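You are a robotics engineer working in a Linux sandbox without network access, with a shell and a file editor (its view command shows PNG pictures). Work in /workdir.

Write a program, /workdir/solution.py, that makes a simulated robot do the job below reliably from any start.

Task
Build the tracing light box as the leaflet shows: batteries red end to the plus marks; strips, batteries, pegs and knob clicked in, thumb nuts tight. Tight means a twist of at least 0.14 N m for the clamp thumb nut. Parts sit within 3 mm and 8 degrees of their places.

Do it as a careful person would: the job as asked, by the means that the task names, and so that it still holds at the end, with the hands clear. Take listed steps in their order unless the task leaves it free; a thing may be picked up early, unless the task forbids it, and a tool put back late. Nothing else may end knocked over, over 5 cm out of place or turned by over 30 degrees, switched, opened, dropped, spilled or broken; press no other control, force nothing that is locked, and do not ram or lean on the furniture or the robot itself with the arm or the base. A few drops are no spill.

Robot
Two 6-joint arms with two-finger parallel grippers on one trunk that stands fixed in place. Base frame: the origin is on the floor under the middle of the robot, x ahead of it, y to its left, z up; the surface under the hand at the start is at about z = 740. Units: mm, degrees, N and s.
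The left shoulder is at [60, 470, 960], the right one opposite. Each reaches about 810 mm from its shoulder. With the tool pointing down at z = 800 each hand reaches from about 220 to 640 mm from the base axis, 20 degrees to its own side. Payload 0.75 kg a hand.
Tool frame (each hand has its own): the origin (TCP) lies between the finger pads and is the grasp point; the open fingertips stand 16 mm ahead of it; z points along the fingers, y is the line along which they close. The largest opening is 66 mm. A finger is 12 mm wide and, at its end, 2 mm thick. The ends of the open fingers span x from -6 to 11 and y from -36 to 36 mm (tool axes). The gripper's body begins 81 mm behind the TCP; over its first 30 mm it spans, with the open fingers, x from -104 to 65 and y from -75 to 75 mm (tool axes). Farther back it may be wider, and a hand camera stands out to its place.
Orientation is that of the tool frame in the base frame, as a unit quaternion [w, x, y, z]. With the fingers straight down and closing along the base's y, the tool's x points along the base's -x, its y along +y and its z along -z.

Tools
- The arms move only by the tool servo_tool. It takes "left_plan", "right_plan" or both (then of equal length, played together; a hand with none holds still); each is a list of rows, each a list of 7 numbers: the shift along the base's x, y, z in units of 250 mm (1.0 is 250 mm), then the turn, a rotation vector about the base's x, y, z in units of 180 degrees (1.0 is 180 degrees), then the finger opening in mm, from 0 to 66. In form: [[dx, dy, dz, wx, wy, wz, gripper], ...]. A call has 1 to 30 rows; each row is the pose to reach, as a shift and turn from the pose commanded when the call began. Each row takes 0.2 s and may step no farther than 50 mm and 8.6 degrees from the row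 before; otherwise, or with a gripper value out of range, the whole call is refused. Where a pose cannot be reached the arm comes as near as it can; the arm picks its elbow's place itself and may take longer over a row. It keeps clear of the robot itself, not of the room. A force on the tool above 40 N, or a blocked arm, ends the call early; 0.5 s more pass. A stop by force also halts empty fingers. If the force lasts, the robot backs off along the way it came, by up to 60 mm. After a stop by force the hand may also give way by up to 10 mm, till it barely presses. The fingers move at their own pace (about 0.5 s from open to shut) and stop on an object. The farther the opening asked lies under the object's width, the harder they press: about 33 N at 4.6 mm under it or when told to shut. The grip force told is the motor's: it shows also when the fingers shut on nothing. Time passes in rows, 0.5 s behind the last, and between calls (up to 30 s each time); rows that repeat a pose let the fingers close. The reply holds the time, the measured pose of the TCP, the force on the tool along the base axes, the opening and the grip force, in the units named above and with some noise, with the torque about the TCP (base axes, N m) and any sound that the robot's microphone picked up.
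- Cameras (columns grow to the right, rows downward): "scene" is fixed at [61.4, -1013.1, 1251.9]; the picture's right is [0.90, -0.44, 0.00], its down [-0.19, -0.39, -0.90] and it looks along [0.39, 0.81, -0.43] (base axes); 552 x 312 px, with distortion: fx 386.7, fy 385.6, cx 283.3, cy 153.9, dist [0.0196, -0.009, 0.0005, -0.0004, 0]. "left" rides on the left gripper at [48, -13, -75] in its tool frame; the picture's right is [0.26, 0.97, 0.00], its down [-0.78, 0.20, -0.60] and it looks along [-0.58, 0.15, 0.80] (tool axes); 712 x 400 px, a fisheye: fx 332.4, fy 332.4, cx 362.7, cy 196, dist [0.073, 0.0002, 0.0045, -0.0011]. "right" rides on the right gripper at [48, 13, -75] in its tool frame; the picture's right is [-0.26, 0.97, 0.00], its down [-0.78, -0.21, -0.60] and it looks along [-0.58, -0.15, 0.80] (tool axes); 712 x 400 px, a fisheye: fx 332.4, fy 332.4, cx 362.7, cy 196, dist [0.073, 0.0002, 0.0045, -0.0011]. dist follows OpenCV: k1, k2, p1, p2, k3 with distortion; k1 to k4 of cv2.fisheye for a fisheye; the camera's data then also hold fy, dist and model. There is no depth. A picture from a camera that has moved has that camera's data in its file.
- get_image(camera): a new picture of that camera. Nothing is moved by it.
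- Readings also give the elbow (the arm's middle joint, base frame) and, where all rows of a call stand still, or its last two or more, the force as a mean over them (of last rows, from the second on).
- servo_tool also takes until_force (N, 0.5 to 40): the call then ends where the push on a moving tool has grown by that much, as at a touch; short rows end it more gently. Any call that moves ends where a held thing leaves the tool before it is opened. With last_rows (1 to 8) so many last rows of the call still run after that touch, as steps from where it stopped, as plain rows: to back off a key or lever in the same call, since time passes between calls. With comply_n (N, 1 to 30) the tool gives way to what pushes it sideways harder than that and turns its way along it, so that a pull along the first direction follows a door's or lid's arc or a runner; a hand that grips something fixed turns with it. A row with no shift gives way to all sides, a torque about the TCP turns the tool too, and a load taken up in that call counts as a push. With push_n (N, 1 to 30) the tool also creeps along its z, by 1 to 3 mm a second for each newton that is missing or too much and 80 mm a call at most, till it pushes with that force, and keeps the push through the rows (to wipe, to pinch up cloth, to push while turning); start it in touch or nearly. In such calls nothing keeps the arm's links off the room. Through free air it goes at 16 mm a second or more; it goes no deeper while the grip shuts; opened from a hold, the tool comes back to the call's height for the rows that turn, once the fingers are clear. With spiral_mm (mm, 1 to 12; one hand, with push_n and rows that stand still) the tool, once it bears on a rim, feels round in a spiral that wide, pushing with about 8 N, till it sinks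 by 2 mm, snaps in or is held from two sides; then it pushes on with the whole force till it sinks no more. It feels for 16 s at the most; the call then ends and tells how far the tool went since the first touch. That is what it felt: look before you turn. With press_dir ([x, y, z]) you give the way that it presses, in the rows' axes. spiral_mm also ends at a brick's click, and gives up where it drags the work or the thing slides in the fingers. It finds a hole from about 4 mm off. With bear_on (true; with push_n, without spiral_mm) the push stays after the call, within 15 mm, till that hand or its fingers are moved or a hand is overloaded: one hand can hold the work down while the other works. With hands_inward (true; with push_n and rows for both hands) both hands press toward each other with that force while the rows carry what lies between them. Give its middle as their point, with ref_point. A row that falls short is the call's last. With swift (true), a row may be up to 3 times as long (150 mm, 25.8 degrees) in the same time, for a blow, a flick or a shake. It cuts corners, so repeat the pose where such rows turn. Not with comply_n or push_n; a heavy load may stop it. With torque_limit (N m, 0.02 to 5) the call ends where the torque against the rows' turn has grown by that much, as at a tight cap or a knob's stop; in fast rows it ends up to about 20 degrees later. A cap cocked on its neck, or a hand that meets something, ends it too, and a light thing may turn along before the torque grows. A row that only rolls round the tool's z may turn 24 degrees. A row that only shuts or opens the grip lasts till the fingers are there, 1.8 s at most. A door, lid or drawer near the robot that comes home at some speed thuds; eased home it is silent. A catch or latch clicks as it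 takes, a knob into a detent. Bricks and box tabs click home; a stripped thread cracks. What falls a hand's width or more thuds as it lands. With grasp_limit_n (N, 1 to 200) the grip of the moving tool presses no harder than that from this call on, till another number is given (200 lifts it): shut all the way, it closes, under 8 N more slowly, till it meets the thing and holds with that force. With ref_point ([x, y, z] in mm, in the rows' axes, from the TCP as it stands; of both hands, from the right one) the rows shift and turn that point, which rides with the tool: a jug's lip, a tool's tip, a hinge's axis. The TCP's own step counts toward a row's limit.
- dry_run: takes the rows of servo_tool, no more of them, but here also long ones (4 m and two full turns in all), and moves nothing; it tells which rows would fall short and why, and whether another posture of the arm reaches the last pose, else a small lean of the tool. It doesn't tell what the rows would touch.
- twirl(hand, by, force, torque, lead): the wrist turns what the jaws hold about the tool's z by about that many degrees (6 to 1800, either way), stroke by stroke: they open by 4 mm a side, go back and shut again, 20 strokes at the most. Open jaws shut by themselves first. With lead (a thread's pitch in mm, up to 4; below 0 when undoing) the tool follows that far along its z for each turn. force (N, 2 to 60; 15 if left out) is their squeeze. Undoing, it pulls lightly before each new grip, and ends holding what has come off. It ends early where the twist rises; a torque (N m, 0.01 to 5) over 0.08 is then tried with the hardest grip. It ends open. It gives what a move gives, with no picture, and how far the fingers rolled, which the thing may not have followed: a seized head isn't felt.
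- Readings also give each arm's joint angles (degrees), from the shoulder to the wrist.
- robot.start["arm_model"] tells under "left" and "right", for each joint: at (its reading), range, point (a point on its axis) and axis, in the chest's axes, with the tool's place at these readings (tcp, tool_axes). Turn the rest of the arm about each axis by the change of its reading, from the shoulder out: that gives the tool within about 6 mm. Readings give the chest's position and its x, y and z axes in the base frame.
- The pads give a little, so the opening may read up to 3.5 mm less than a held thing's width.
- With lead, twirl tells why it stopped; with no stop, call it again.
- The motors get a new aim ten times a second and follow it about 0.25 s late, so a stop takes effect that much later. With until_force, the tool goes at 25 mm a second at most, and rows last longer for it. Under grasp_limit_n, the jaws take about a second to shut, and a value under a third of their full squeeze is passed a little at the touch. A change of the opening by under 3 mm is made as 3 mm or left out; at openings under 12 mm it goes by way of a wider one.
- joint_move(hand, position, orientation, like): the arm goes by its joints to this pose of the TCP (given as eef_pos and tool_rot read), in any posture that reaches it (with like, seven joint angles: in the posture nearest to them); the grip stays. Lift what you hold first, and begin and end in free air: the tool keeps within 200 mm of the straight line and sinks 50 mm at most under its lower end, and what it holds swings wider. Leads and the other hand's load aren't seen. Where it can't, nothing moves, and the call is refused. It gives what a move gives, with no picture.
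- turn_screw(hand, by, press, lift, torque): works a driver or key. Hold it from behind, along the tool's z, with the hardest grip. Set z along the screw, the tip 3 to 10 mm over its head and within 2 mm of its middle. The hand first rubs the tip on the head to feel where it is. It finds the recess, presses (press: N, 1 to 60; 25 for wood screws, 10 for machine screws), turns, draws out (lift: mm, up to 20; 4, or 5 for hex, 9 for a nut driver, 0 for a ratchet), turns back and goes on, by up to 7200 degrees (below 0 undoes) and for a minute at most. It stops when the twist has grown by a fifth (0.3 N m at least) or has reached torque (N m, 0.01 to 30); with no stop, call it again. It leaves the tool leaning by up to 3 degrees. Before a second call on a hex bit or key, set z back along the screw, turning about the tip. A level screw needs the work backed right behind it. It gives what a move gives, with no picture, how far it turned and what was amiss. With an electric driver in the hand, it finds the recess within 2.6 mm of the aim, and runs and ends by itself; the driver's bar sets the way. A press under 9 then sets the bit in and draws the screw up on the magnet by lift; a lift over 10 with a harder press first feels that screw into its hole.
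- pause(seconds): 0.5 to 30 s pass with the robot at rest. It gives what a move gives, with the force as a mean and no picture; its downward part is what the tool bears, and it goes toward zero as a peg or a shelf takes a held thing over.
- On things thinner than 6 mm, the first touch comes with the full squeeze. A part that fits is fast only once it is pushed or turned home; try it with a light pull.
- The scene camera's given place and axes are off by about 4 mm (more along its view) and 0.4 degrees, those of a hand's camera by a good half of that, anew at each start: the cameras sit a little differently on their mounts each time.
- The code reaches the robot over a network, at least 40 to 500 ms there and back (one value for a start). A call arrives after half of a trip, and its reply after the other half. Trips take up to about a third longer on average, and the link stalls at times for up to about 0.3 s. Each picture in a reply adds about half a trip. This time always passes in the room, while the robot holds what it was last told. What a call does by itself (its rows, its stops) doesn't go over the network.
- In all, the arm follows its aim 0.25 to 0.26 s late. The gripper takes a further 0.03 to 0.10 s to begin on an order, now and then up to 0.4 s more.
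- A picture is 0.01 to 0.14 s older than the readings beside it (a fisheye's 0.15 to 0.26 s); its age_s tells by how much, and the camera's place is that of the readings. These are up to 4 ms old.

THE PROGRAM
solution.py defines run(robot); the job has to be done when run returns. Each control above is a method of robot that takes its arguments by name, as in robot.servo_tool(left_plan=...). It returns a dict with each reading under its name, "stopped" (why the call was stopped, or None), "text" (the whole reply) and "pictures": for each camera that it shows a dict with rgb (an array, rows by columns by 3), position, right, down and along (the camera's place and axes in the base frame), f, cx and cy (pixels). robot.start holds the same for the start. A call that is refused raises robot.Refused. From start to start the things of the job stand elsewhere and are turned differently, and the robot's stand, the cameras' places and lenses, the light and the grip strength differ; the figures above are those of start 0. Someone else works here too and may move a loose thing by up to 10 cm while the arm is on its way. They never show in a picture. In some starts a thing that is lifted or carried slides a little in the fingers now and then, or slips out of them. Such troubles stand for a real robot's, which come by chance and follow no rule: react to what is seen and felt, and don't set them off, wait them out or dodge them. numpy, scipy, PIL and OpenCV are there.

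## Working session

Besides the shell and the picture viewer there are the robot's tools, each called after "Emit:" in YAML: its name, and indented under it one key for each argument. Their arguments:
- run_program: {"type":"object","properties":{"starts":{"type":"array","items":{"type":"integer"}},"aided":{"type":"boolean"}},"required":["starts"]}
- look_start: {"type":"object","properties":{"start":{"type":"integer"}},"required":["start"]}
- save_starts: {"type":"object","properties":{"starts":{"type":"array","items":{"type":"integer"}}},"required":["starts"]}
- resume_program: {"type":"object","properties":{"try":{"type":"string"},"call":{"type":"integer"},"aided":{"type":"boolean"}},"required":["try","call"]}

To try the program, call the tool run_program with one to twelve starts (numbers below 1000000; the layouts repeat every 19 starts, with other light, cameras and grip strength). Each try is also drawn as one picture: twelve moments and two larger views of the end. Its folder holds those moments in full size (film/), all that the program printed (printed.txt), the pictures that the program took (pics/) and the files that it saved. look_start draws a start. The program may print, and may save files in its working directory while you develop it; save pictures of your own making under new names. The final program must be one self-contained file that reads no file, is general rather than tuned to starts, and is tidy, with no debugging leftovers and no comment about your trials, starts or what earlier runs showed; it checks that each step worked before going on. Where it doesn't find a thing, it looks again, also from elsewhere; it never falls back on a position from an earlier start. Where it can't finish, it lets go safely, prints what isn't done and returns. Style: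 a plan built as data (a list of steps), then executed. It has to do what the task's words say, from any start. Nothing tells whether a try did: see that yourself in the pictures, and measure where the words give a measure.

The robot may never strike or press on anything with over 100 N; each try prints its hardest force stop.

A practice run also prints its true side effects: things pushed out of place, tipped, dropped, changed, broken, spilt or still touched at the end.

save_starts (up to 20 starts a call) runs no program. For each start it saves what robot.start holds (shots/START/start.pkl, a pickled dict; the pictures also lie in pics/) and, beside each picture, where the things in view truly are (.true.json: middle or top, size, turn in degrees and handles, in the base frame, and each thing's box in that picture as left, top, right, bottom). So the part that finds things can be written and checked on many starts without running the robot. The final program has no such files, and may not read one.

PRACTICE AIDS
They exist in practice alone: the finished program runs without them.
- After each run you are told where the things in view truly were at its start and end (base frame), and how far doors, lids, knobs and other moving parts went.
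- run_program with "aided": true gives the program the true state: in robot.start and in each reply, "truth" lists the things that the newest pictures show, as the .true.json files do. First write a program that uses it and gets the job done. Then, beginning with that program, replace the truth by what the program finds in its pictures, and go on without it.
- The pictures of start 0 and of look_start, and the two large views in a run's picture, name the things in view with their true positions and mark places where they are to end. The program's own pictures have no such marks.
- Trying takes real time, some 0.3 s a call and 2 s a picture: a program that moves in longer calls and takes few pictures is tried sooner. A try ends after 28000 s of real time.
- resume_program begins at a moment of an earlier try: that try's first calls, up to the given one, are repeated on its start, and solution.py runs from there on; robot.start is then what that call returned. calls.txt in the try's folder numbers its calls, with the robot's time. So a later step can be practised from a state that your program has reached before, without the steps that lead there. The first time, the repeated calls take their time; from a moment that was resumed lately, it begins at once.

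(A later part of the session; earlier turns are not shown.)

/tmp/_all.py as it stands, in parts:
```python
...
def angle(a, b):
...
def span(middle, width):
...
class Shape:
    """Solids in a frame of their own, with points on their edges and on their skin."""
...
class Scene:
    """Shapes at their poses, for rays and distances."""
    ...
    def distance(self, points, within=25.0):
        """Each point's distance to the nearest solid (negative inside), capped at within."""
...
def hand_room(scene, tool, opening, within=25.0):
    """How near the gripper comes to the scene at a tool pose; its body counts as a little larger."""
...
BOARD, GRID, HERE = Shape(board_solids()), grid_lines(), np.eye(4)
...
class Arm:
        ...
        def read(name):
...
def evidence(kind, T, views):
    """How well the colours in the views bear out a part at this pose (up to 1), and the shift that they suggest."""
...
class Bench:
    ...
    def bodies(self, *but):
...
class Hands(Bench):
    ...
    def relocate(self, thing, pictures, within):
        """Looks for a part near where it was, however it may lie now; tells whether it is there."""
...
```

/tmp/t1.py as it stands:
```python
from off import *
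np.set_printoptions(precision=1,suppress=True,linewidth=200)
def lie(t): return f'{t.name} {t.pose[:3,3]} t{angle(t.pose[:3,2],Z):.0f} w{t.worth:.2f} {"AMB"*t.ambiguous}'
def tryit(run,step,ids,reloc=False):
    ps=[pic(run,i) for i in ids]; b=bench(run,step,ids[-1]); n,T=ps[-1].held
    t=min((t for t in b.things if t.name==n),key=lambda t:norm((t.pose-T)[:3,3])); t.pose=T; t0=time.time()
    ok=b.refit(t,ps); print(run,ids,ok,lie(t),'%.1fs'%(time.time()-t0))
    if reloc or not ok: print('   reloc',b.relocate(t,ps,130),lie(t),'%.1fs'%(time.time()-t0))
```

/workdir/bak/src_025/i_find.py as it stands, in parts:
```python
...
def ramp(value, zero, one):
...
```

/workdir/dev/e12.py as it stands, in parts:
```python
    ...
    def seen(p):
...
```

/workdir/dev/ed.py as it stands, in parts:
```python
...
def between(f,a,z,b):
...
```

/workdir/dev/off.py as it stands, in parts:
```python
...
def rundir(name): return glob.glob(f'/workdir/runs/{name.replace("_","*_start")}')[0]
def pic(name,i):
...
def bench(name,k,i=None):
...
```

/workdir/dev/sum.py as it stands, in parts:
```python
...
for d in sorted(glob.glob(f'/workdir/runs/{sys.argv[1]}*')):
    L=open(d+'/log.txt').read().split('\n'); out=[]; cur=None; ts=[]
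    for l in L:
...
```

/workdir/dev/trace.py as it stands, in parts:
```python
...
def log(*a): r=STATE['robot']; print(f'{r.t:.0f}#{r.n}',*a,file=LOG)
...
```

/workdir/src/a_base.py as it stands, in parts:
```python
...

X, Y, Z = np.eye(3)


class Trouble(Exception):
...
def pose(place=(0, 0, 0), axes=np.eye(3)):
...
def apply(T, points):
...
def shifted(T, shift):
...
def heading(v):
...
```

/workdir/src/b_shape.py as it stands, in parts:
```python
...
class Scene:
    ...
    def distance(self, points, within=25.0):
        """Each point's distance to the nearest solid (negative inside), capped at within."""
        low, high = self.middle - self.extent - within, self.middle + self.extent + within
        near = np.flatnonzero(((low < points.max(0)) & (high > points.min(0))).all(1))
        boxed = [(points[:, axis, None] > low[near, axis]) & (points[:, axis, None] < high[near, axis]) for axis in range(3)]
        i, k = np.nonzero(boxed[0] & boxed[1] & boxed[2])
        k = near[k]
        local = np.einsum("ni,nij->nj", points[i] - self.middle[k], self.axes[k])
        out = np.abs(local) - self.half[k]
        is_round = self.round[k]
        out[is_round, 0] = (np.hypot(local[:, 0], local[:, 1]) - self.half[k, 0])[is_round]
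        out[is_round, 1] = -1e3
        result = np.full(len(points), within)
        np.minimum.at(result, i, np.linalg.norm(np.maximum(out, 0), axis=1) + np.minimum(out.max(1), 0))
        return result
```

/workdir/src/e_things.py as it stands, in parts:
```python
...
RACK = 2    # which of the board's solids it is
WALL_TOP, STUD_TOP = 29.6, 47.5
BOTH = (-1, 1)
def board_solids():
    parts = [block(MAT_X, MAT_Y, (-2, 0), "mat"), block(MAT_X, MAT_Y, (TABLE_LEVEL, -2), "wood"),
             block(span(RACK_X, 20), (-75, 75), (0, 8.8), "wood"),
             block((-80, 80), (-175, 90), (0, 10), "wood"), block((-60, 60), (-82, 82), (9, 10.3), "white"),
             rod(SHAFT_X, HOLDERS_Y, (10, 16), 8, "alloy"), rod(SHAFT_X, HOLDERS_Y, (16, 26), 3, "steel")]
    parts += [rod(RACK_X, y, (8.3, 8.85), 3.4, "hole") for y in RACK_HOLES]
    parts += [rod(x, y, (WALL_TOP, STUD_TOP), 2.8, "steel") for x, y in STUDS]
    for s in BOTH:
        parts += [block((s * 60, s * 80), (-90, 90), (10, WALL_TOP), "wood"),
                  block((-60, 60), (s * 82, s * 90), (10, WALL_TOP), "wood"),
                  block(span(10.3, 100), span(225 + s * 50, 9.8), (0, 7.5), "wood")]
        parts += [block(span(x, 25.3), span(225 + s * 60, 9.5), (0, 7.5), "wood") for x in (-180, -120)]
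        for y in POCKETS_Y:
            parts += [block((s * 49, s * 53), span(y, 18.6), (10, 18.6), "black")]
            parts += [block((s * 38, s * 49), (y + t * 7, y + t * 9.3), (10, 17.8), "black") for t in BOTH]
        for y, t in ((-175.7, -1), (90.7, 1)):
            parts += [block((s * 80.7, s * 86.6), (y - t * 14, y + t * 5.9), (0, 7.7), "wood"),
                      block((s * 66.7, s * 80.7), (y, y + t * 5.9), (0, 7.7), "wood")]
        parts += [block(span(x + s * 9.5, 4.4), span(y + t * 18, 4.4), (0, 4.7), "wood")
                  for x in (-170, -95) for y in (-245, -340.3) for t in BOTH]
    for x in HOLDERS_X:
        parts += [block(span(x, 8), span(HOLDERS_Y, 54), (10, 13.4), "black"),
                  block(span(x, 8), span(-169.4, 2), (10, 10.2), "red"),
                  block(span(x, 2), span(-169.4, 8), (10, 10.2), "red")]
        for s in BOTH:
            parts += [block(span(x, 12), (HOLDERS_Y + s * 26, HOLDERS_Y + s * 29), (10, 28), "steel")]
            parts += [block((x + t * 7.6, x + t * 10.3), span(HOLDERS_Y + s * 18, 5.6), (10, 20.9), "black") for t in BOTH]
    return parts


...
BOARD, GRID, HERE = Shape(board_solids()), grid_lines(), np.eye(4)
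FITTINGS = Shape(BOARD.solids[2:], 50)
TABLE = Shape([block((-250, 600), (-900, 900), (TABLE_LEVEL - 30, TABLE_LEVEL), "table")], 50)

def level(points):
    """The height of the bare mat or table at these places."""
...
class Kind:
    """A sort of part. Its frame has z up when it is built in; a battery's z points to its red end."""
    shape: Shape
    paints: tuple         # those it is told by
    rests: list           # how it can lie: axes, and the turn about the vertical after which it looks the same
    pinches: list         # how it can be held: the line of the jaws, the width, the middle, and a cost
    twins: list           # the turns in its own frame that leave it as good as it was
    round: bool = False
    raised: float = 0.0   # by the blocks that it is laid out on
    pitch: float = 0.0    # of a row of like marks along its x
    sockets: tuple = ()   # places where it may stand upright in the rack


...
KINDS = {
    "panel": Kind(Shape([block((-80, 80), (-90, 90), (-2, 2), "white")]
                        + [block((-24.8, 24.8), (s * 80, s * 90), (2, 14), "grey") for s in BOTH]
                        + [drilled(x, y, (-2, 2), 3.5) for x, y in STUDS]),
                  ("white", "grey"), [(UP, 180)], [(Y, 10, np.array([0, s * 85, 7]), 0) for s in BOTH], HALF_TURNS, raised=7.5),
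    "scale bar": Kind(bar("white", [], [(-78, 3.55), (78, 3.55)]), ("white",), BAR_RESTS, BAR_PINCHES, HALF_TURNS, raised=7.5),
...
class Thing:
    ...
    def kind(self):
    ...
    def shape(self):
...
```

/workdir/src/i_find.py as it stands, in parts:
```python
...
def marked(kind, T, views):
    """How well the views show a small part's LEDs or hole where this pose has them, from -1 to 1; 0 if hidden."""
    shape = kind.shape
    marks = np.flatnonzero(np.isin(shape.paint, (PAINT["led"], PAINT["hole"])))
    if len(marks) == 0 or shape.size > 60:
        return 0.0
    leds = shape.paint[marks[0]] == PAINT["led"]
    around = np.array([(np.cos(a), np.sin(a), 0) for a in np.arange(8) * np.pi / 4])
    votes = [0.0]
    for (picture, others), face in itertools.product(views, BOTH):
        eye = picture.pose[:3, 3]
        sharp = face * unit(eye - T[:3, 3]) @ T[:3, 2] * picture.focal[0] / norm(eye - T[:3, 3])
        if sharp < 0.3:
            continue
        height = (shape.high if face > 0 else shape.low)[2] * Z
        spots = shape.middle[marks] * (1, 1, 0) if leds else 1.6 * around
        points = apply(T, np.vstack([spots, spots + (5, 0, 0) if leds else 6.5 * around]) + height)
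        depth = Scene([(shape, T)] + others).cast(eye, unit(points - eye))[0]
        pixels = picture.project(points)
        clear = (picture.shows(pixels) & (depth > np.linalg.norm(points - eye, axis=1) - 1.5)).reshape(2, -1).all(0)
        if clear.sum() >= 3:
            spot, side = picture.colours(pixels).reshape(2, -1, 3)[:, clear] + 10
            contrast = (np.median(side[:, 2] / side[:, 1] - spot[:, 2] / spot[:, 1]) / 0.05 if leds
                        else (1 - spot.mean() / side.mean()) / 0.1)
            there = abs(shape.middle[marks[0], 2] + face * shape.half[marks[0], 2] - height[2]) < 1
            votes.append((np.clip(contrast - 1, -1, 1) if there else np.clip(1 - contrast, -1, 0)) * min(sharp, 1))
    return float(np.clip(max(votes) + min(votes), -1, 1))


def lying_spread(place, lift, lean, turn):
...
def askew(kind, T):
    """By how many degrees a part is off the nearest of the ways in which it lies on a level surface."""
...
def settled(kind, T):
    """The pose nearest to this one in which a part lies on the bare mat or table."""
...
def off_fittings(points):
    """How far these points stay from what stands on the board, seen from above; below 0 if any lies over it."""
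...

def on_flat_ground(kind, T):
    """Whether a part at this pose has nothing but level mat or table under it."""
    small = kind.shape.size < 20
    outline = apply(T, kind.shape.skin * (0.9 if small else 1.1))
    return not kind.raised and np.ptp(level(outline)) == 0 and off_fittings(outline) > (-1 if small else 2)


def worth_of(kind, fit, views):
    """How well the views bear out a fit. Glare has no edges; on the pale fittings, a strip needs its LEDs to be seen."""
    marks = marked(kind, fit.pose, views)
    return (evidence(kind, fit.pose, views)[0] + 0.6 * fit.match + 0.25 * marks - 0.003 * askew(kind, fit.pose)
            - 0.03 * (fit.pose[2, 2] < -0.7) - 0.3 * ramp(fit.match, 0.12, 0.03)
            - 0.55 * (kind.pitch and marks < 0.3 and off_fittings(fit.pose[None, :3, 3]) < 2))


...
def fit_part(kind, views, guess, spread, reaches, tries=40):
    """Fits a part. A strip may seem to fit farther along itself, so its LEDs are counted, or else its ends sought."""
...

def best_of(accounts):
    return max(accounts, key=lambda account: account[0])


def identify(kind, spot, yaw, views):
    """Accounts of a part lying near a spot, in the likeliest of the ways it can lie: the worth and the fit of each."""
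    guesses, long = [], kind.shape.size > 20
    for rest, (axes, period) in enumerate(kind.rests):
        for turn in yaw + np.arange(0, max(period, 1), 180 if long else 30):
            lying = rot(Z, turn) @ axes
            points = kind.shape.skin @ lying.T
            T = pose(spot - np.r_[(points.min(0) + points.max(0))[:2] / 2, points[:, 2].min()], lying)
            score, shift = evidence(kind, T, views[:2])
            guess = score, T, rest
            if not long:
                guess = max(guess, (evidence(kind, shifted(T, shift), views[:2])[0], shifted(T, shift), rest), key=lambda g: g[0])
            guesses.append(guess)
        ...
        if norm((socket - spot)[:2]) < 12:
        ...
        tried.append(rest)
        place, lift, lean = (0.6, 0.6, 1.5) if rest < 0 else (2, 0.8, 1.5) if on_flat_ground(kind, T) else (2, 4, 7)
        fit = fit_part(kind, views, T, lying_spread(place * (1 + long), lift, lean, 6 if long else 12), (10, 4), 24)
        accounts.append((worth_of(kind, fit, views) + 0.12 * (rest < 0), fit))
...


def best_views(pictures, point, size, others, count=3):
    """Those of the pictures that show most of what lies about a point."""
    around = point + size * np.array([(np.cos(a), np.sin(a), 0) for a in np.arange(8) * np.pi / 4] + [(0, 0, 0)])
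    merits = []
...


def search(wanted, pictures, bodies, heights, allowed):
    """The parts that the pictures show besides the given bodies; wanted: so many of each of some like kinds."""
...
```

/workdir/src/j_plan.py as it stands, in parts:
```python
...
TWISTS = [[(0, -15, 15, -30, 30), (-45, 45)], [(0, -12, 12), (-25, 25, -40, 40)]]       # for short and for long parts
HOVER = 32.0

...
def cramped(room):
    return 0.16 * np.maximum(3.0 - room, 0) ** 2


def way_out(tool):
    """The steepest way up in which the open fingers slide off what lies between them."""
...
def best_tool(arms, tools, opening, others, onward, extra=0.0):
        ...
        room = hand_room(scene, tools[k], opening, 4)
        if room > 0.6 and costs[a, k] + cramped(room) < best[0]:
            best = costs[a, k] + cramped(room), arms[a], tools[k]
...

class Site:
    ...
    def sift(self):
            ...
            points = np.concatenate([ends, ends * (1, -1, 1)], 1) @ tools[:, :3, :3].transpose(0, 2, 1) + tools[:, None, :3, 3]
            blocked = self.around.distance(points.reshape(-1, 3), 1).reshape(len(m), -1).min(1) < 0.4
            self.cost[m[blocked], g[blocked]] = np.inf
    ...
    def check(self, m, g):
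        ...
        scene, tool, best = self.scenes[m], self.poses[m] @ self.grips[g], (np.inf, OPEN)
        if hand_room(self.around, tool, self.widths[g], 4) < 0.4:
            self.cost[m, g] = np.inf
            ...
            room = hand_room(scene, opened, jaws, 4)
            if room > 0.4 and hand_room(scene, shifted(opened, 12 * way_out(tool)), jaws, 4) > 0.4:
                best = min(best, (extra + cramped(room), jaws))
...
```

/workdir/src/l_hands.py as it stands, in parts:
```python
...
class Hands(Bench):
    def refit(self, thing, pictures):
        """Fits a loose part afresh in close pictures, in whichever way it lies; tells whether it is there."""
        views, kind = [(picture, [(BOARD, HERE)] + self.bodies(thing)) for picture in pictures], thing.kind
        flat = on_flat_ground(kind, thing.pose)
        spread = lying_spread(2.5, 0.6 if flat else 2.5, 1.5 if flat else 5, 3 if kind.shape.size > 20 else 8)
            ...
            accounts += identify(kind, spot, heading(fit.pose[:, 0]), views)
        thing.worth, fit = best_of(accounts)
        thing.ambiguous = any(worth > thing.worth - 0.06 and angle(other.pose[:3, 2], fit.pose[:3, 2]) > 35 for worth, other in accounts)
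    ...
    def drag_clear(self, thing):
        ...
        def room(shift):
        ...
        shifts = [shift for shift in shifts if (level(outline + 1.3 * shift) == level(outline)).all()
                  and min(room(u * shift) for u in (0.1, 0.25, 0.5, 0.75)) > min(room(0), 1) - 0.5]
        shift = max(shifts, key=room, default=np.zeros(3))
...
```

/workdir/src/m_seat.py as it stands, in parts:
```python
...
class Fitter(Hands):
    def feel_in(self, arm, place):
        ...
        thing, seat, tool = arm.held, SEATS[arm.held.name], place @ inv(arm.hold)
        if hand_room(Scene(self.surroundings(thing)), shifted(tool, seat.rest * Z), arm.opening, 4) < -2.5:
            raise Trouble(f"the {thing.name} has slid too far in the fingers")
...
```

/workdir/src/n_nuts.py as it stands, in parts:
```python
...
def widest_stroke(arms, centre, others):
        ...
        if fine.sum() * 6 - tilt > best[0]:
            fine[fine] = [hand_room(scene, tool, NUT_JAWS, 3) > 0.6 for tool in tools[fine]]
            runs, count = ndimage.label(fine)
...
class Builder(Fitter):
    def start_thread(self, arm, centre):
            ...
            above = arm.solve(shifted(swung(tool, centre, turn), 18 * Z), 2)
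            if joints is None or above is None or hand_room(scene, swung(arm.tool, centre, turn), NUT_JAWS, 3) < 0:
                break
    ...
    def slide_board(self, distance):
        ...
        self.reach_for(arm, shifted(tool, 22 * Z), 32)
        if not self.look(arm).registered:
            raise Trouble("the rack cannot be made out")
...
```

```bash
cd /workdir && cat > /tmp/e.py <<'EOF'
from dev.ed import *
sub('src/e_things.py','WALL_TOP, STUD_TOP = 29.6, 47.5','RAIL_TOP, WALL_TOP, STUD_TOP = 7.5, 29.6, 47.5')
sub('src/e_things.py','span(225 + s * 50, 9.8), (0, 7.5)','span(225 + s * 50, 9.8), (0, RAIL_TOP)')
sub('src/e_things.py','span(225 + s * 60, 9.5), (0, 7.5)','span(225 + s * 60, 9.5), (0, RAIL_TOP)')
s=open('src/e_things.py').read().replace('raised=7.5','raised=RAIL_TOP').replace('# by the blocks that it is laid out on','# by the rails that it is laid out on'); open('src/e_things.py','w').write(s)
sub('src/e_things.py','''TABLE = Shape(''','''RAILS = np.array([middle + half * (u, v, 1) for middle, half in zip(BOARD.middle, BOARD.half) if middle[2] + half[2] == RAIL_TOP
                  for u in np.linspace(-1, 1, 21) for v in BOTH])
TABLE = Shape(''')
sub('src/a_base.py','''X, Y, Z = np.eye(3)
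''','''X, Y, Z = np.eye(3)
COMPASS = np.array([(np.cos(a), np.sin(a), 0) for a in np.arange(8) * np.pi / 4])
''')
between('src/i_find.py','def on_flat_ground','def worth_of','''def lying_flat(kind, T):
    """The pose nearest to this one in which a part lies flat on its rails, the mat or the table; None if it must lean."""
    flat, small = settled(kind, T), kind.shape.size < 20
    if kind.raised:
        railed = shifted(flat, (kind.raised - level(T[:3, 3])) * Z)
        under = RAILS[Scene([(kind.shape, railed)]).distance(RAILS + Z, 1) < 0] - T[:3, 3]
        if len(under):
            return railed if (under @ COMPASS.T).max(0).min() > 5 else None
    outline = apply(T, kind.shape.skin * (0.9 if small else 1.1))
    return flat if np.ptp(level(outline)) == 0 and off_fittings(outline) > (-1 if small else 2) else None


''')
sub('src/i_find.py','''    around = np.array([(np.cos(a), np.sin(a), 0) for a in np.arange(8) * np.pi / 4])
    votes = [0.0]''','''    votes = [0.0]''')
sub('src/i_find.py','if leds else 1.6 * around','if leds else 1.6 * COMPASS')
sub('src/i_find.py','if leds else 6.5 * around','if leds else 6.5 * COMPASS')
sub('src/i_find.py','''point + size * np.array([(np.cos(a), np.sin(a), 0) for a in np.arange(8) * np.pi / 4] + [(0, 0, 0)])''','''np.vstack([point + size * COMPASS, point])''')
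sub('src/i_find.py','''        place, lift, lean = (0.6, 0.6, 1.5) if rest < 0 else (2, 0.8, 1.5) if on_flat_ground(kind, T) else (2, 4, 7)
''','''        flat = not kind.raised and lying_flat(kind, T) is not None
        place, lift, lean = (0.6, 0.6, 1.5) if rest < 0 else (2, 0.8, 1.5) if flat else (2, 4, 7)
''')
sub('src/i_find.py','''def best_of(accounts):''','''def account_near(kind, guess, views):
    """The worth and the fit of a part that lies much as guessed; a large one may have been placed less well."""
    flat, size, accounts = lying_flat(kind, guess), kind.shape.size, []
    turn = 3 if size > 20 else 8
    for place, reaches in [(2.5, (16, 7, 3)), (7, (40, 16, 7, 3))][:1 + (size > 60)]:
        if flat is not None:
            spread = lying_spread(place, 0.6, min(1.5, 45 / size), turn)
            fit = fit_part(kind, views, flat if askew(kind, guess) < 15 else guess, spread, reaches)
            accounts.append((worth_of(kind, fit, views) + 0.1 * (size > 60), fit))
        if flat is None or size > 60:
            fit = fit_part(kind, views, guess, lying_spread(place, place, 5, turn), reaches)
            accounts.append((worth_of(kind, fit, views), fit))
    return best_of(accounts)


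def best_of(accounts):''')
between('src/l_hands.py','        flat = on_flat_ground','        thing.worth, fit = best_of','''        worth, fit = account_near(kind, thing.pose, views)
        accounts = [(worth + 0.03, fit)]
        if len(kind.rests) > 1 and (kind.shape.size < 20 or worth < 1.22 or kind.pitch and marked(kind, fit.pose, views) < 0.3):
            points = apply(fit.pose, kind.shape.skin)
            floor = points[:, 2].min() if kind.raised or lying_flat(kind, thing.pose) is None else level(fit.pose[:3, 3])
            accounts += identify(kind, np.r_[(points.min(0) + points.max(0))[:2] / 2, floor], heading(fit.pose[:, 0]), views)
''')
EOF
./py /tmp/e.py; cat > /tmp/t20.py <<'EOF'
exec(open('/tmp/t1.py').read())
import re,sys
for run in sys.argv[1:]:
    step=0
    for l in open(rundir(run)+'/log.txt'):
        m=re.search(r'===== (\d+)',l)
        if m: step=int(m[1])
        m=re.search(r' refit (panel|scale bar|peg bar) (\[.*\] t\d+ w\S+).* p(\d+) ',l)
        if m and 11<=step<=13:
            i=int(m[3]); p=pic(run,i); b=bench(run,step,i); t=[t for t in b.things if t.name==m[1]][0]
            if not hasattr(p,'registered'): p.registered=True
            t0=time.time(); ok=b.refit(t,[p]); print(run,i,re.sub(' +',' ',m[2]),'->',re.sub(' +',' ',lie(t)),'h%.0f'%heading(t.pose[:,0]),'%.1fs'%(time.time()-t0))
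EOF
(./py /tmp/t20.py 029_57 029_61 029_59 > /tmp/o1 2>&1 &) ; ./py /tmp/t20.py 029_58 029_62 029_53 026_55 026_54 026_50 026_51 > /tmp/o2 2>&1; sleep 20; cat /tmp/o1 /tmp/o2
```

```text
029_57 61 [ 30.7 302.6 5.5] t8 w1.06 -> panel [ 30.7 302.6 5.5] t8 w1.06  h155 0.2s
029_57 62 [ 32.4 307.1 4.9] t12 w0.97 -> panel [ 45.8 296.2 18.6] t9 w1.22  h159 0.2s
029_57 63 [ 33.6 307.8 7.1] t11 w0.97 -> panel [ 33.7 305.4 9.6] t11 w1.03  h154 0.2s
029_57 64 [ 32.9 307.4 6.4] t9 w0.95 -> panel [ 38.1 308.9 7.8] t14 w1.01  h153 0.2s
029_57 65 [ 33.7 306.4 6.1] t8 w0.99 -> panel [ 42.3 303.9 10.4] t13 w1.29  h157 0.2s
029_57 66 [ 34.1 306.3 6.1] t8 w1.00 -> panel [ 41.2 300.8 1. ] t12 w1.05  h163 0.1s
029_57 67 [ 35. 305.8 9.8] t6 w1.09 -> panel [ 43.7 302.2 10.9] t6 w1.18  h162 0.2s
029_57 68 [ 40.5 226.5 2. ] t0 w0.43 -> panel [ 47.4 234.3 7.7] t8 w0.91  h0 0.2s
029_57 68 [ 54.7 273.7 9.2] t0 w1.49 -> panel [ 47.4 234.3 7.7] t8 w0.91  h0 0.2s
029_57 69 [ 55.9 273.2 9.8] t0 w1.41 -> panel [ 55.9 273.2 9.8] t0 w1.41  h175 0.2s
029_57 73 [-177.8 226.9 8.8] t7 w1.26 -> scale bar [-177.7 226.9 8.8] t11 w1.37  h0 0.2s
029_57 74 [-178.9 225.5 11.4] t2 w1.51 -> scale bar [-178.9 225.5 11.4] t2 w1.51  h-0 0.1s
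029_57 75 [-178.5 224.1 9.4] t4 w1.47 -> scale bar [-178.5 224.1 9.4] t4 w1.47  h-0 0.2s
029_57 79 [-118.7 225.8 11.3] t2 w1.41 -> peg bar [-118.7 225.9 11.3] t2 w1.42  h-0 0.1s
029_61 77 [ 11.4 226. 10. ] t0 w1.43 -> panel [ 11.4 226. 10. ] t0 w1.43  h-0 0.2s
029_61 81 [-173.4 226.8 3.3] t11 w1.26 -> scale bar [-176.8 226. 10.6] t1 w1.33  h-1 0.2s
029_61 82 [-176.8 226. 8.2] t6 w1.41 -> scale bar [-176.8 226.1 10.9] t6 w1.41  h-1 0.2s
029_61 83 [-175.7 221.3 6.4] t8 w1.47 -> scale bar [-175.7 220.9 6.5] t7 w1.51  h-1 0.2s
029_61 95 [ 26.8 223. 3.6] t1 w1.50 -> scale bar [ 26.8 223. 3.6] t1 w1.50  h81 0.2s
029_61 96 [ 27.1 223.2 2.6] t3 w1.49 -> scale bar [ 27.1 223.2 2.6] t3 w1.49  h81 0.2s
029_61 97 [ 26.7 224.2 4. ] t0 w0.17 -> scale bar [ 26.7 224.2 4. ] t0 w0.27  h0 0.1s
029_61 97 [ 25.2 225.4 3.9] t1 w1.54 -> scale bar [ 26.7 224.2 4. ] t0 w0.27  h0 0.2s
029_61 98 [ 25.5 225.5 2.7] t1 w1.47 -> scale bar [ 25.5 225.5 2.7] t1 w1.47  h82 0.2s
029_61 102 [-117.1 225.4 11.9] t1 w1.44 -> peg bar [-117.1 225.4 11.9] t1 w1.44  h-1 0.2s
029_59 91 [ 15.6 309.3 4.7] t9 w1.42 -> panel [ 15.6 309.3 4.7] t9 w1.42  h88 0.1s
029_59 95 [-176.7 225.4 10.5] t1 w1.30 -> scale bar [-178.2 225.9 13.2] t18 w1.25  h-1 0.1s
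029_59 96 [-177.1 225.3 10.5] t2 w1.55 -> scale bar [-177.1 225.3 10.5] t2 w1.55  h-1 0.1s
029_59 100 [-116.9 226. 11.5] t2 w1.39 -> peg bar [-116.9 226.1 11.5] t2 w1.39  h-1 0.1s
029_58 125 [ 13. 226.4 9.7] t0 w1.44 -> panel [ 13.1 226.4 9.7] t0 w1.45  h-0 0.2s
029_58 129 [-179. 225.2 10.9] t1 w1.31 -> scale bar [-177.1 225. 7.3] t14 w1.41  h-1 0.2s
029_58 130 [-179.1 224.9 10.9] t1 w1.49 -> scale bar [-179.1 224.9 10.9] t1 w1.49  h-0 0.1s
029_58 134 [-119. 225. 11.8] t1 w1.39 -> peg bar [-119. 225. 11.8] t1 w1.39  h-0 0.2s
029_62 61 [ -5. 275.2 8.6] t1 w1.39 -> panel [ -5. 275.2 8.5] t1 w1.39  h173 0.1s
029_62 65 [-175.7 229.8 5.6] t16 w1.29 -> scale bar [-176.7 228.8 6.8] t12 w1.32  h0 0.1s
029_62 66 [-174.6 229.5 3.4] t14 w1.29 -> scale bar [-178.3 221.5 9.7] t8 w1.30  h-0 0.2s
029_62 72 [-118.7 226. 11.2] t3 w1.39 -> peg bar [-118.7 226. 11.1] t3 w1.39  h-0 0.3s
029_53 77 [ 36.5 244.4 9.5] t1 w1.38 -> panel [ 36.5 244.4 9.5] t1 w1.38  h174 0.2s
029_53 81 [-178.8 224.2 10.3] t1 w1.33 -> scale bar [-176.9 220.8 5.7] t10 w1.52  h-0 0.2s
029_53 82 [-178.9 223.9 9.9] t1 w1.56 -> scale bar [-178.9 223.9 9.9] t1 w1.56  h-0 0.2s
029_53 86 [-119.1 225. 12.1] t1 w1.44 -> peg bar [-119.1 225. 12. ] t1 w1.45  h-0 0.2s
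026_55 62 [ 14.1 275.3 7.8] t1 w1.35 -> panel [ 14. 275.5 9.5] t0 w1.35  h81 0.1s
026_55 66 [-178.7 224.3 9.9] t2 w1.54 -> scale bar [-178.7 224.1 9.8] t2 w1.55  h-0 0.2s
026_55 70 [-119. 225.3 12.3] t0 w1.40 -> peg bar [-119. 225.3 12.3] t0 w1.42  h-0 0.2s
026_54 86 [ 11.1 225.1 9.6] t1 w1.42 -> panel [ 11.1 225.1 9.6] t1 w1.42  h-0 0.2s
026_54 90 [-177.6 226. 11.3] t11 w1.32 -> scale bar [-175.1 219.7 6.4] t5 w1.35  h-1 0.1s
026_54 94 [-117.6 225.5 12.1] t1 w1.39 -> peg bar [-117.6 225.5 12. ] t1 w1.41  h-1 0.2s
026_50 80 [ 36.6 298. 6.4] t9 w1.39 -> panel [ 36.6 298. 6.4] t9 w1.39  h84 0.1s
026_50 84 [-178.6 224.8 10.5] t1 w1.30 -> scale bar [-178.6 224.8 10.5] t1 w1.31  h-0 0.2s
026_50 85 [-178.9 224.3 10.1] t1 w1.56 -> scale bar [-178.9 224.3 10.1] t1 w1.56  h-0 0.1s
026_50 89 [-119. 225.1 12.2] t0 w1.44 -> peg bar [-119. 225.2 12.2] t0 w1.44  h-0 0.2s
026_51 70 [ 34.2 219. 9.3] t1 w1.46 -> panel [ 34.2 219. 9.3] t0 w1.46  h176 0.2s
026_51 74 [-178.8 224.6 10.7] t1 w1.32 -> scale bar [-176.9 220.2 6.1] t10 w1.52  h-0 0.2s
026_51 78 [-119. 225.3 12.3] t2 w1.43 -> peg bar [-119. 225.3 12.3] t2 w1.43  h-0 0.2s
```

```bash
cd /workdir && cat > /tmp/t21.py <<'EOF'
exec(open('/tmp/t1.py').read())
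import lib
def go(run,step,i,name):
    p=pic(run,i); b=bench(run,step,i); t=[t for t in b.things if t.name==name][0]; kind=t.kind; views=[(p,[(BOARD,HERE)]+b.bodies(t))]
    flat=lying_flat(kind,t.pose); out=[]
    for place,reaches in [(2.5,(16,7,3)),(7,(40,16,7,3))]:
        for g,sp in ((flat,lying_spread(place,.6,.5,3)),(t.pose,lying_spread(place,place,5,3))):
            if g is None: continue
            f=fit_part(kind,views,g,sp,reaches); out.append('%s t%.0f m%.2f n%d e%.2f'%(f.pose[:3,3],angle(f.pose[:3,2],Z),f.match,f.count,evidence(kind,f.pose,views)[0]))
    print(run,i,t.pose[:3,3],'flat' if flat is not None else 'LEAN',' | '.join(out).replace('  ',' '))
for r,i in (('029_57',73),('029_57',75),('029_61',81),('029_61',83),('029_59',95),('029_58',129),('029_62',65),('029_62',66),('029_53',81),('026_54',90),('026_51',74)): go(r,12,i,'scale bar')
for i in (61,62,63,64,65,66,67): go('029_57',11,i,'panel')
EOF
./py /tmp/t21.py; ./py dev/pv.py f 029_53 81 029_62 65 029_57 62 65
```

```text
029_57 73 [-179.2  225.6   11.2] LEAN [-177.8 226.9  8.8] t7 m0.53 n272 e0.93 | [-177.7 226.9  8.8] t11 m0.71 n199 e0.94
029_57 75 [-178.9  225.5   11.4] LEAN [-178.5 224.1  9.4] t4 m0.81 n200 e0.97 | [-178.5 224.1  9.4] t4 m0.81 n204 e0.97
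029_61 81 [-179.6  224.9   14.1] LEAN [-174.7 226.4  9. ] t17 m0.53 n237 e0.93 | [-176.8 226.  10.6] t1 m0.70 n312 e0.88
029_61 83 [-176.8  226.     8.2] LEAN [-175.7 221.3  6.4] t8 m0.82 n227 e0.97 | [-175.7 220.9  6.5] t7 m0.88 n165 e0.97
029_59 95 [-178.6  225.7   11.4] LEAN [-178.1 225.  12.9] t19 m0.63 n243 e0.87 | [-178.2 225.9  13.2] t18 m0.69 n213 e0.86
029_58 129 [-179.   225.9   10.4] LEAN [-179.  225.2  10.9] t1 m0.62 n262 e0.91 | [-177.1 225.   7.3] t14 m0.79 n142 e0.95
029_62 65 [-178.4  226.1    9.5] LEAN [-175.7 229.8  5.6] t16 m0.71 n184 e0.88 | [-176.7 228.8  6.8] t12 m0.68 n79 e0.92
029_62 66 [-175.7  229.8    5.6] LEAN [-174.6 229.5  3.4] t14 m0.74 n105 e0.86 | [-178.3 221.5  9.7] t8 m0.68 n175 e0.89
029_53 81 [-178.8  226.1    9.5] LEAN [-178.8 224.2  10.3] t1 m0.65 n240 e0.92 | [-176.9 220.8  5.7] t10 m0.89 n157 e0.98
026_54 90 [-178.5  225.9   11.2] LEAN [-178.4 227.6  13. ] t15 m0.72 n175 e0.88 | [-175.1 219.7  6.4] t5 m0.69 n204 e0.92
026_51 74 [-179.2  225.9   10.7] LEAN [-178.8 224.5  10.7] t1 m0.64 n228 e0.92 | [-176.9 220.2  6.1] t10 m0.90 n155 e0.98
029_57 61 [ 31.  302.4   7.4] LEAN [ 30.7 302.6  5.5] t8 m0.33 n247 e0.86 | [ 37.2 306.7  6.3] t9 m0.28 n256 e0.88
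029_57 62 [ 30.7 302.6   5.5] LEAN [ 32.4 307.1  4.9] t12 m0.22 n202 e0.85 | [ 45.8 296.2 18.6] t9 m0.47 n211 e0.94
029_57 63 [ 32.4 307.1   4.9] LEAN [ 32.7 308.7  6.5] t12 m0.30 n230 e0.83 | [ 33.7 305.4  9.6] t11 m0.33 n232 e0.84
029_57 64 [ 33.6 307.8   7.1] LEAN [ 32.8 307.2  8.9] t6 m0.23 n246 e0.83 | [ 38.1 308.9  7.8] t14 m0.14 n242 e0.93
029_57 65 [ 32.9 307.4   6.4] LEAN [ 34.7 307.3  6.9] t10 m0.28 n237 e0.91 | [ 42.3 303.9 10.4] t13 m0.54 n251 e0.98
029_57 66 [ 33.7 306.4   6.1] LEAN [ 31.2 305.9  5. ] t7 m0.22 n295 e0.89 | [ 41.2 300.8  1. ] t12 m0.36 n261 e0.84
029_57 67 [ 34.1 306.3   6.1] LEAN [ 35. 305.8  9.8] t6 m0.27 n229 e0.92 | [ 43.7 302.2 10.9] t6 m0.39 n216 e0.93
```

View /workdir/v/a.png

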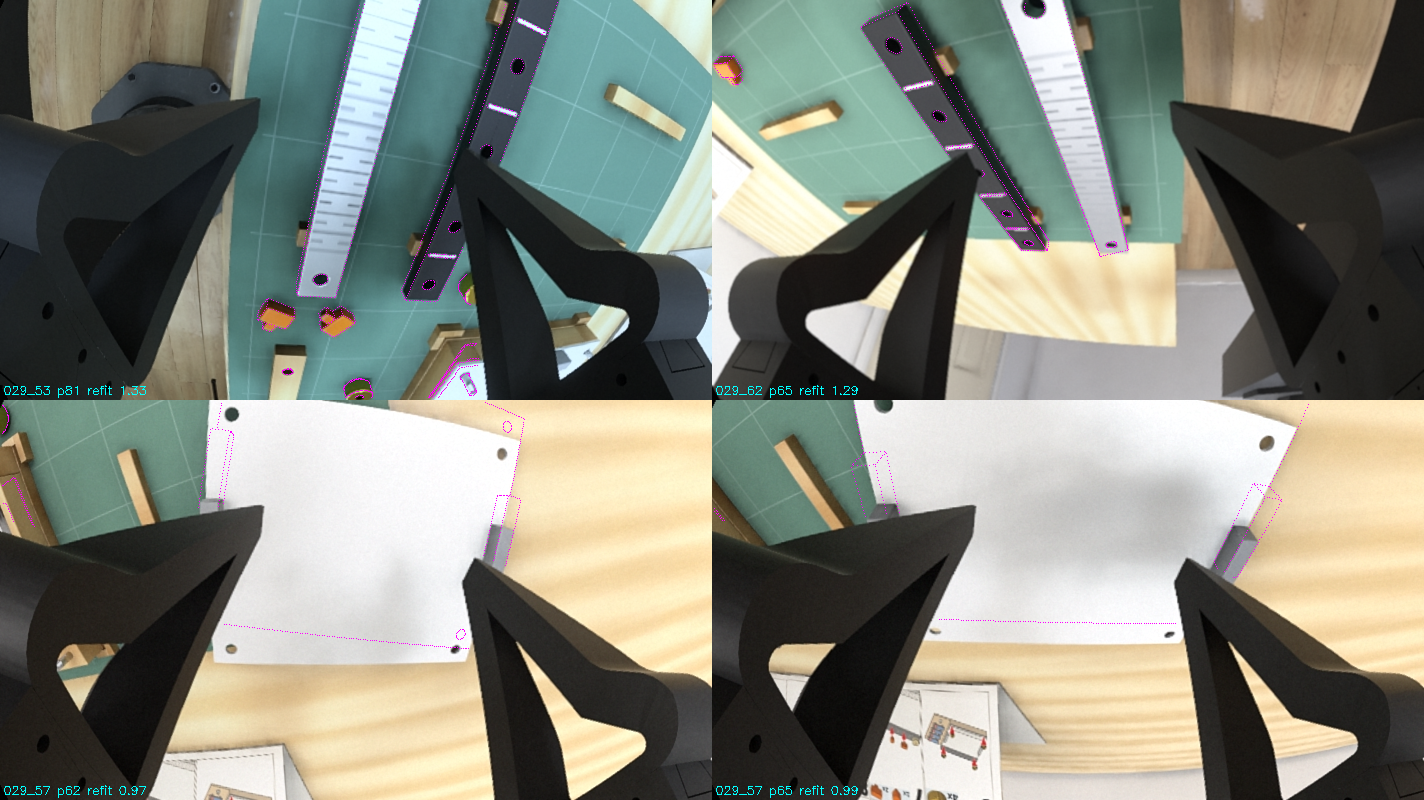

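```bash
cd /workdir && cat > /tmp/t22.py <<'EOF'
exec(open('/tmp/t1.py').read())
kind=KINDS['scale bar']; T=pose((-179,225,11.2)); flat=settled(kind,T); print(flat,len(RAILS),kind.raised)
railed=shifted(flat,7.5*Z); d=Scene([(kind.shape,railed)]).distance(RAILS+Z,1); print(d.min(),(d<0).sum())
EOF
./py /tmp/t22.py; grep -n "RAIL" src/e_things.py | cut -c1-160
```

```text
[[   1.    0.    0. -179.]
 [   0.    1.    0.  225.]
 [   0.    0.    1.    4.]
 [   0.    0.    0.    1.]] 252 7.5
0 0
12:RAIL_TOP, WALL_TOP, STUD_TOP = 7.5, 29.6, 47.5
26:                  block(span(10.3, 100), span(225 + s * 50, 9.8), (0, RAIL_TOP), "wood")]
27:        parts += [block(span(x, 25.3), span(225 + s * 60, 9.5), (0, RAIL_TOP), "wood") for x in (-180, -120)]
54:RAILS = np.array([middle + half * (u, v, 1) for middle, half in zip(BOARD.middle, BOARD.half) if middle[2] + half[2] == RAIL_TOP
101:                  ("white", "grey"), [(UP, 180)], [(Y, 10, np.array([0, s * 85, 7]), 0) for s in BOTH], HALF_TURNS, raised=RAIL_TOP),
102:    "scale bar": Kind(bar("white", [], [(-78, 3.55), (78, 3.55)]), ("white",), BAR_RESTS, BAR_PINCHES, HALF_TURNS, raised=RAIL_TOP),
104:                    ("black",), BAR_RESTS, BAR_PINCHES, HALF_TURNS, raised=RAIL_TOP),
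```

```bash
cd /workdir && cat > /tmp/e.py <<'EOF'
from dev.ed import *
sub('src/b_shape.py','np.full(len(points), within)','np.full(len(points), within, float)')
sub('src/j_plan.py','HOVER = 32.0','HOVER, LEAST_ROOM = 32.0, 0.9')
sub('src/j_plan.py','np.maximum(3.0 - room, 0)','np.maximum(3.4 - room, 0)')
sub('src/j_plan.py','if room > 0.6 and costs','if room > LEAST_ROOM and costs')
sub('src/j_plan.py','.reshape(len(m), -1).min(1) < 0.4','.reshape(len(m), -1).min(1) < LEAST_ROOM')
sub('src/j_plan.py','self.widths[g], 4) < 0.4','self.widths[g], 4) < LEAST_ROOM')
sub('src/j_plan.py','if room > 0.4 and hand_room(scene, shifted(opened, 12 * way_out(tool)), jaws, 4) > 0.4:','if room > LEAST_ROOM and hand_room(scene, shifted(opened, 12 * way_out(tool)), jaws, 4) > LEAST_ROOM:')
sub('src/n_nuts.py','NUT_JAWS, 3) > 0.6 for','NUT_JAWS, 3) > LEAST_ROOM for')
sub('src/n_nuts.py','NUT_JAWS, 3) < 0:','NUT_JAWS, 3) < -1:')
sub('src/m_seat.py','arm.opening, 4) < -2.5:','arm.opening, 4) < -3:')
sub('src/l_hands.py','> min(room(0), 1) - 0.5]','> min(room(0), 1) - 0.8]')

between('src/i_find.py','def account_near','def best_of','''def fit_near(kind, guess, views):
    """Fits a part that lies much as guessed, flat if it can. A large one may be farther off, and may lie on other parts."""
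    flat, size = lying_flat(kind, guess), kind.shape.size
    turn, fits = 3 if size > 20 else 8, []
    for place, reaches in [(2.5, (16, 7, 3)), (7, (40, 16, 7, 3))][:1 + (size > 60)]:
        if flat is not None:
            spread = lying_spread(place, 0.6, min(1.5, 45 / size), turn)
            fit = fit_part(kind, views, flat if askew(kind, guess) < 15 or size > 60 else guess, spread, reaches)
            fits.append((fit.match + (fit.match > 0.45), fit))
        if flat is None or size > 60:
            fit = fit_part(kind, views, guess, lying_spread(place, place, 5, turn), reaches)
            fits.append((fit.match, fit))
    return best_of(fits)[1]


''')
sub('src/i_find.py','''    """How well the views bear out a fit. Glare has no edges; on the pale fittings, a strip needs its LEDs to be seen."""''',
'''    """How well the views bear out a fit. Glare has no edges; a large part has its colour even where it is ill placed;
    on the pale fittings, a strip needs its LEDs to be seen."""''')
sub('src/i_find.py','''- 0.3 * ramp(fit.match, 0.12, 0.03)
''','''- 0.3 * ramp(fit.match, 0.12, 0.03) - 0.5 * ramp(fit.match, 0.45, 0.25) * (kind.shape.size > 60)
''')
between('src/l_hands.py','        worth, fit = account_near','        thing.worth, fit = best_of','''        fit = fit_near(kind, thing.pose, views)
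        worth = worth_of(kind, fit, views)
        accounts = [(worth + 0.03, fit)]
        if kind.shape.size < 20 or len(kind.rests) > 1 and worth < 1.22 - 0.2 * bool(kind.raised) or kind.pitch and marked(kind, fit.pose, views) < 0.3:
            points = apply(fit.pose, kind.shape.skin)
            floor = points[:, 2].min() if kind.raised or lying_flat(kind, thing.pose) is None else level(fit.pose[:3, 3])
            accounts += identify(kind, np.r_[(points.min(0) + points.max(0))[:2] / 2, floor], heading(fit.pose[:, 0]), views)
''')
EOF
./py /tmp/e.py; (./py /tmp/t20.py 029_57 029_61 029_59 > /tmp/o1 2>&1 &) ; ./py /tmp/t20.py 029_58 029_62 029_53 026_55 026_54 026_50 026_51 > /tmp/o2 2>&1; sleep 15; cat /tmp/o1 /tmp/o2 | grep -v "peg bar" | cut -c1-110
```

```text
029_57 61 [ 30.7 302.6 5.5] t8 w1.06 -> panel [ 30.7 302.6 5.5] t8 w0.77  h155 0.2s
029_57 62 [ 32.4 307.1 4.9] t12 w0.97 -> panel [ 45.8 296.2 18.6] t9 w1.22  h159 0.1s
029_57 63 [ 33.6 307.8 7.1] t11 w0.97 -> panel [ 33.7 305.4 9.6] t11 w0.72  h154 0.1s
029_57 64 [ 32.9 307.4 6.4] t9 w0.95 -> panel [ 33.6 307.8 7.1] t11 w0.48  h155 0.1s
029_57 65 [ 33.7 306.4 6.1] t8 w0.99 -> panel [ 42.3 303.9 10.4] t13 w1.29  h157 0.2s
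029_57 66 [ 34.1 306.3 6.1] t8 w1.00 -> panel [ 41.2 300.8 1. ] t12 w0.81  h163 0.2s
029_57 67 [ 35. 305.8 9.8] t6 w1.09 -> panel [ 43.7 302.2 10.9] t6 w1.03  h162 0.2s
029_57 68 [ 40.5 226.5 2. ] t0 w0.43 -> panel [ 40.5 226.5 2. ] t0 w0.41  h0 0.2s
029_57 68 [ 54.7 273.7 9.2] t0 w1.49 -> panel [ 40.5 226.5 2. ] t0 w0.41  h0 0.3s
029_57 69 [ 55.9 273.2 9.8] t0 w1.41 -> panel [ 55.9 273.2 9.8] t0 w1.41  h175 0.1s
029_57 73 [-177.8 226.9 8.8] t7 w1.26 -> scale bar [-178.8 225.7 11.1] t0 w1.25  h-0 0.2s
029_57 74 [-178.9 225.5 11.4] t2 w1.51 -> scale bar [-178.4 225.5 11.1] t2 w1.42  h-0 0.2s
029_57 75 [-178.5 224.1 9.4] t4 w1.47 -> scale bar [-178.5 224.3 9.8] t2 w1.44  h-0 0.2s
029_61 77 [ 11.4 226. 10. ] t0 w1.43 -> panel [ 11.4 226. 9.8] t0 w1.43  h-1 0.2s
029_61 81 [-173.4 226.8 3.3] t11 w1.26 -> scale bar [-176.9 225.9 10.9] t1 w1.33  h-1 0.2s
029_61 82 [-176.8 226. 8.2] t6 w1.41 -> scale bar [-177.2 226. 11.3] t0 w1.44  h-1 0.1s
029_61 83 [-175.7 221.3 6.4] t8 w1.47 -> scale bar [-176.8 223.6 10. ] t0 w1.32  h-1 0.1s
029_61 95 [ 26.8 223. 3.6] t1 w1.50 -> scale bar [ 26.8 223. 3.6] t1 w1.50  h81 0.1s
029_61 96 [ 27.1 223.2 2.6] t3 w1.49 -> scale bar [ 27.1 223.2 2.6] t3 w1.49  h81 0.1s
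029_61 97 [ 26.7 224.2 4. ] t0 w0.17 -> scale bar [ 26.7 224.2 4. ] t0 w-0.03  h0 0.1s
029_61 97 [ 25.2 225.4 3.9] t1 w1.54 -> scale bar [ 26.7 224.2 4. ] t0 w-0.03  h0 0.2s
029_61 98 [ 25.5 225.5 2.7] t1 w1.47 -> scale bar [ 25.5 225.5 2.7] t1 w1.47  h82 0.1s
029_59 91 [ 15.6 309.3 4.7] t9 w1.42 -> panel [ 15.6 309.3 4.7] t9 w1.42  h88 0.2s
029_59 95 [-176.7 225.4 10.5] t1 w1.30 -> scale bar [-176.8 225.5 10.8] t0 w1.32  h-1 0.3s
029_59 96 [-177.1 225.3 10.5] t2 w1.55 -> scale bar [-177.1 225.1 10.5] t1 w1.54  h-1 0.2s
029_58 125 [ 13. 226.4 9.7] t0 w1.44 -> panel [ 13.1 226.4 9.6] t0 w1.45  h-0 0.3s
029_58 129 [-179. 225.2 10.9] t1 w1.31 -> scale bar [-179. 225.2 11. ] t0 w1.31  h-0 0.3s
029_58 130 [-179.1 224.9 10.9] t1 w1.49 -> scale bar [-179.2 225.1 11.6] t0 w1.45  h-0 0.2s
029_62 61 [ -5. 275.2 8.6] t1 w1.39 -> panel [ -5. 275.2 8.5] t1 w1.39  h173 0.2s
029_62 65 [-175.7 229.8 5.6] t16 w1.29 -> scale bar [-178.6 226.3 10.8] t0 w1.32  h-0 0.2s
029_62 66 [-174.6 229.5 3.4] t14 w1.29 -> scale bar [-178.7 224.6 10.9] t0 w1.33  h-1 0.1s
029_53 77 [ 36.5 244.4 9.5] t1 w1.38 -> panel [ 36.5 244.4 9.4] t1 w1.38  h174 0.3s
029_53 81 [-178.8 224.2 10.3] t1 w1.33 -> scale bar [-178.9 224.5 10.8] t0 w1.33  h-0 0.2s
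029_53 82 [-178.9 223.9 9.9] t1 w1.56 -> scale bar [-179. 224.2 10.6] t0 w1.55  h-0 0.2s
026_55 62 [ 14.1 275.3 7.8] t1 w1.35 -> panel [ 14. 275.5 9.5] t0 w1.35  h81 0.1s
026_55 66 [-178.7 224.3 9.9] t2 w1.54 -> scale bar [-178.7 223.9 10.1] t1 w1.54  h-0 0.2s
026_54 86 [ 11.1 225.1 9.6] t1 w1.42 -> panel [ 11.2 225.1 9.5] t0 w1.42  h-1 0.3s
026_54 90 [-177.6 226. 11.3] t11 w1.32 -> scale bar [-177.2 225. 10.7] t0 w1.35  h-1 0.3s
026_50 80 [ 36.6 298. 6.4] t9 w1.39 -> panel [ 36.6 298. 6.4] t9 w1.39  h84 0.1s
026_50 84 [-178.6 224.8 10.5] t1 w1.30 -> scale bar [-178.7 224.6 10.8] t0 w1.30  h-0 0.2s
026_50 85 [-178.9 224.3 10.1] t1 w1.56 -> scale bar [-179.1 224.7 11.2] t0 w1.55  h-0 0.2s
026_51 70 [ 34.2 219. 9.3] t1 w1.46 -> panel [ 34.2 219. 9.2] t0 w1.46  h176 0.2s
026_51 74 [-178.8 224.6 10.7] t1 w1.32 -> scale bar [-178.9 224.6 10.9] t0 w1.33  h-0 0.2s
```

```bash
cd /workdir && cat > /tmp/t23.py <<'EOF'
exec(open('/tmp/t1.py').read())
run='029_57'
for ids in ([61],[62],[62,63],[62,63,64],[62,63,64,65,66],[67]):
    ps=[pic(run,i) for i in ids]; b=bench(run,11,ids[0]); t=[t for t in b.things if t.name=='panel'][0]; g=t.pose
    for k in range(3):
        b.refit(t,ps); print(ids,lie(t),'h%.0f'%heading(t.pose[:,0]),end=' | ')
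    t.pose=g; print('reloc',b.relocate(t,ps,130),lie(t),'h%.0f'%heading(t.pose[:,0]))
EOF
./py /tmp/t23.py | sed 's/  */ /g'
```

```text
[61] panel [ 30.7 302.6 5.5] t8 w0.77 h155 | [61] panel [ 36.7 307.8 7. ] t6 w1.31 h150 | [61] panel [ 36.8 307.8 7. ] t7 w1.32 h150 | reloc False panel [ 31. 302.4 7.4] t7 w1.32 h159
[62] panel [ 45.8 296.2 18.6] t9 w1.22 h159 | [62] panel [ 56.9 297.9 6.3] t8 w1.46 h160 | [62] panel [ 56.9 297.9 6.3] t8 w1.45 h160 | reloc True panel [ 56.9 297.9 6.3] t8 w1.45 h160
[62, 63] panel [ 45. 302.9 8.7] t12 w0.87 h154 | [62, 63] panel [ 57.2 298.2 6.5] t8 w1.45 h160 | [62, 63] panel [ 57.2 298.2 6.4] t8 w1.45 h160 | reloc True panel [ 57.2 298.2 6.4] t8 w1.45 h160
[62, 63, 64] panel [ 30.7 302.6 5.5] t8 w0.47 h155 | [62, 63, 64] panel [ 30.7 302.6 5.5] t8 w0.47 h155 | [62, 63, 64] panel [ 30.7 302.6 5.5] t8 w0.47 h155 | reloc True panel [ 57. 298. 6.6] t8 w1.42 h160
[62, 63, 64, 65, 66] panel [ 30.7 302.6 5.5] t8 w0.51 h155 | [62, 63, 64, 65, 66] panel [ 30.7 302.6 5.5] t8 w0.51 h155 | [62, 63, 64, 65, 66] panel [ 30.7 302.6 5.5] t8 w0.51 h155 | reloc True panel [ 56.9 298. 6.4] t8 w1.41 h160
[67] panel [ 43.7 302.2 10.9] t6 w1.03 h162 | [67] panel [ 57. 297.5 7.3] t8 w1.35 h160 | [67] panel [ 57. 297.5 7.3] t8 w1.35 h160 | reloc False panel [ 34.1 306.3 6.1] t8 w1.35 h160
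```

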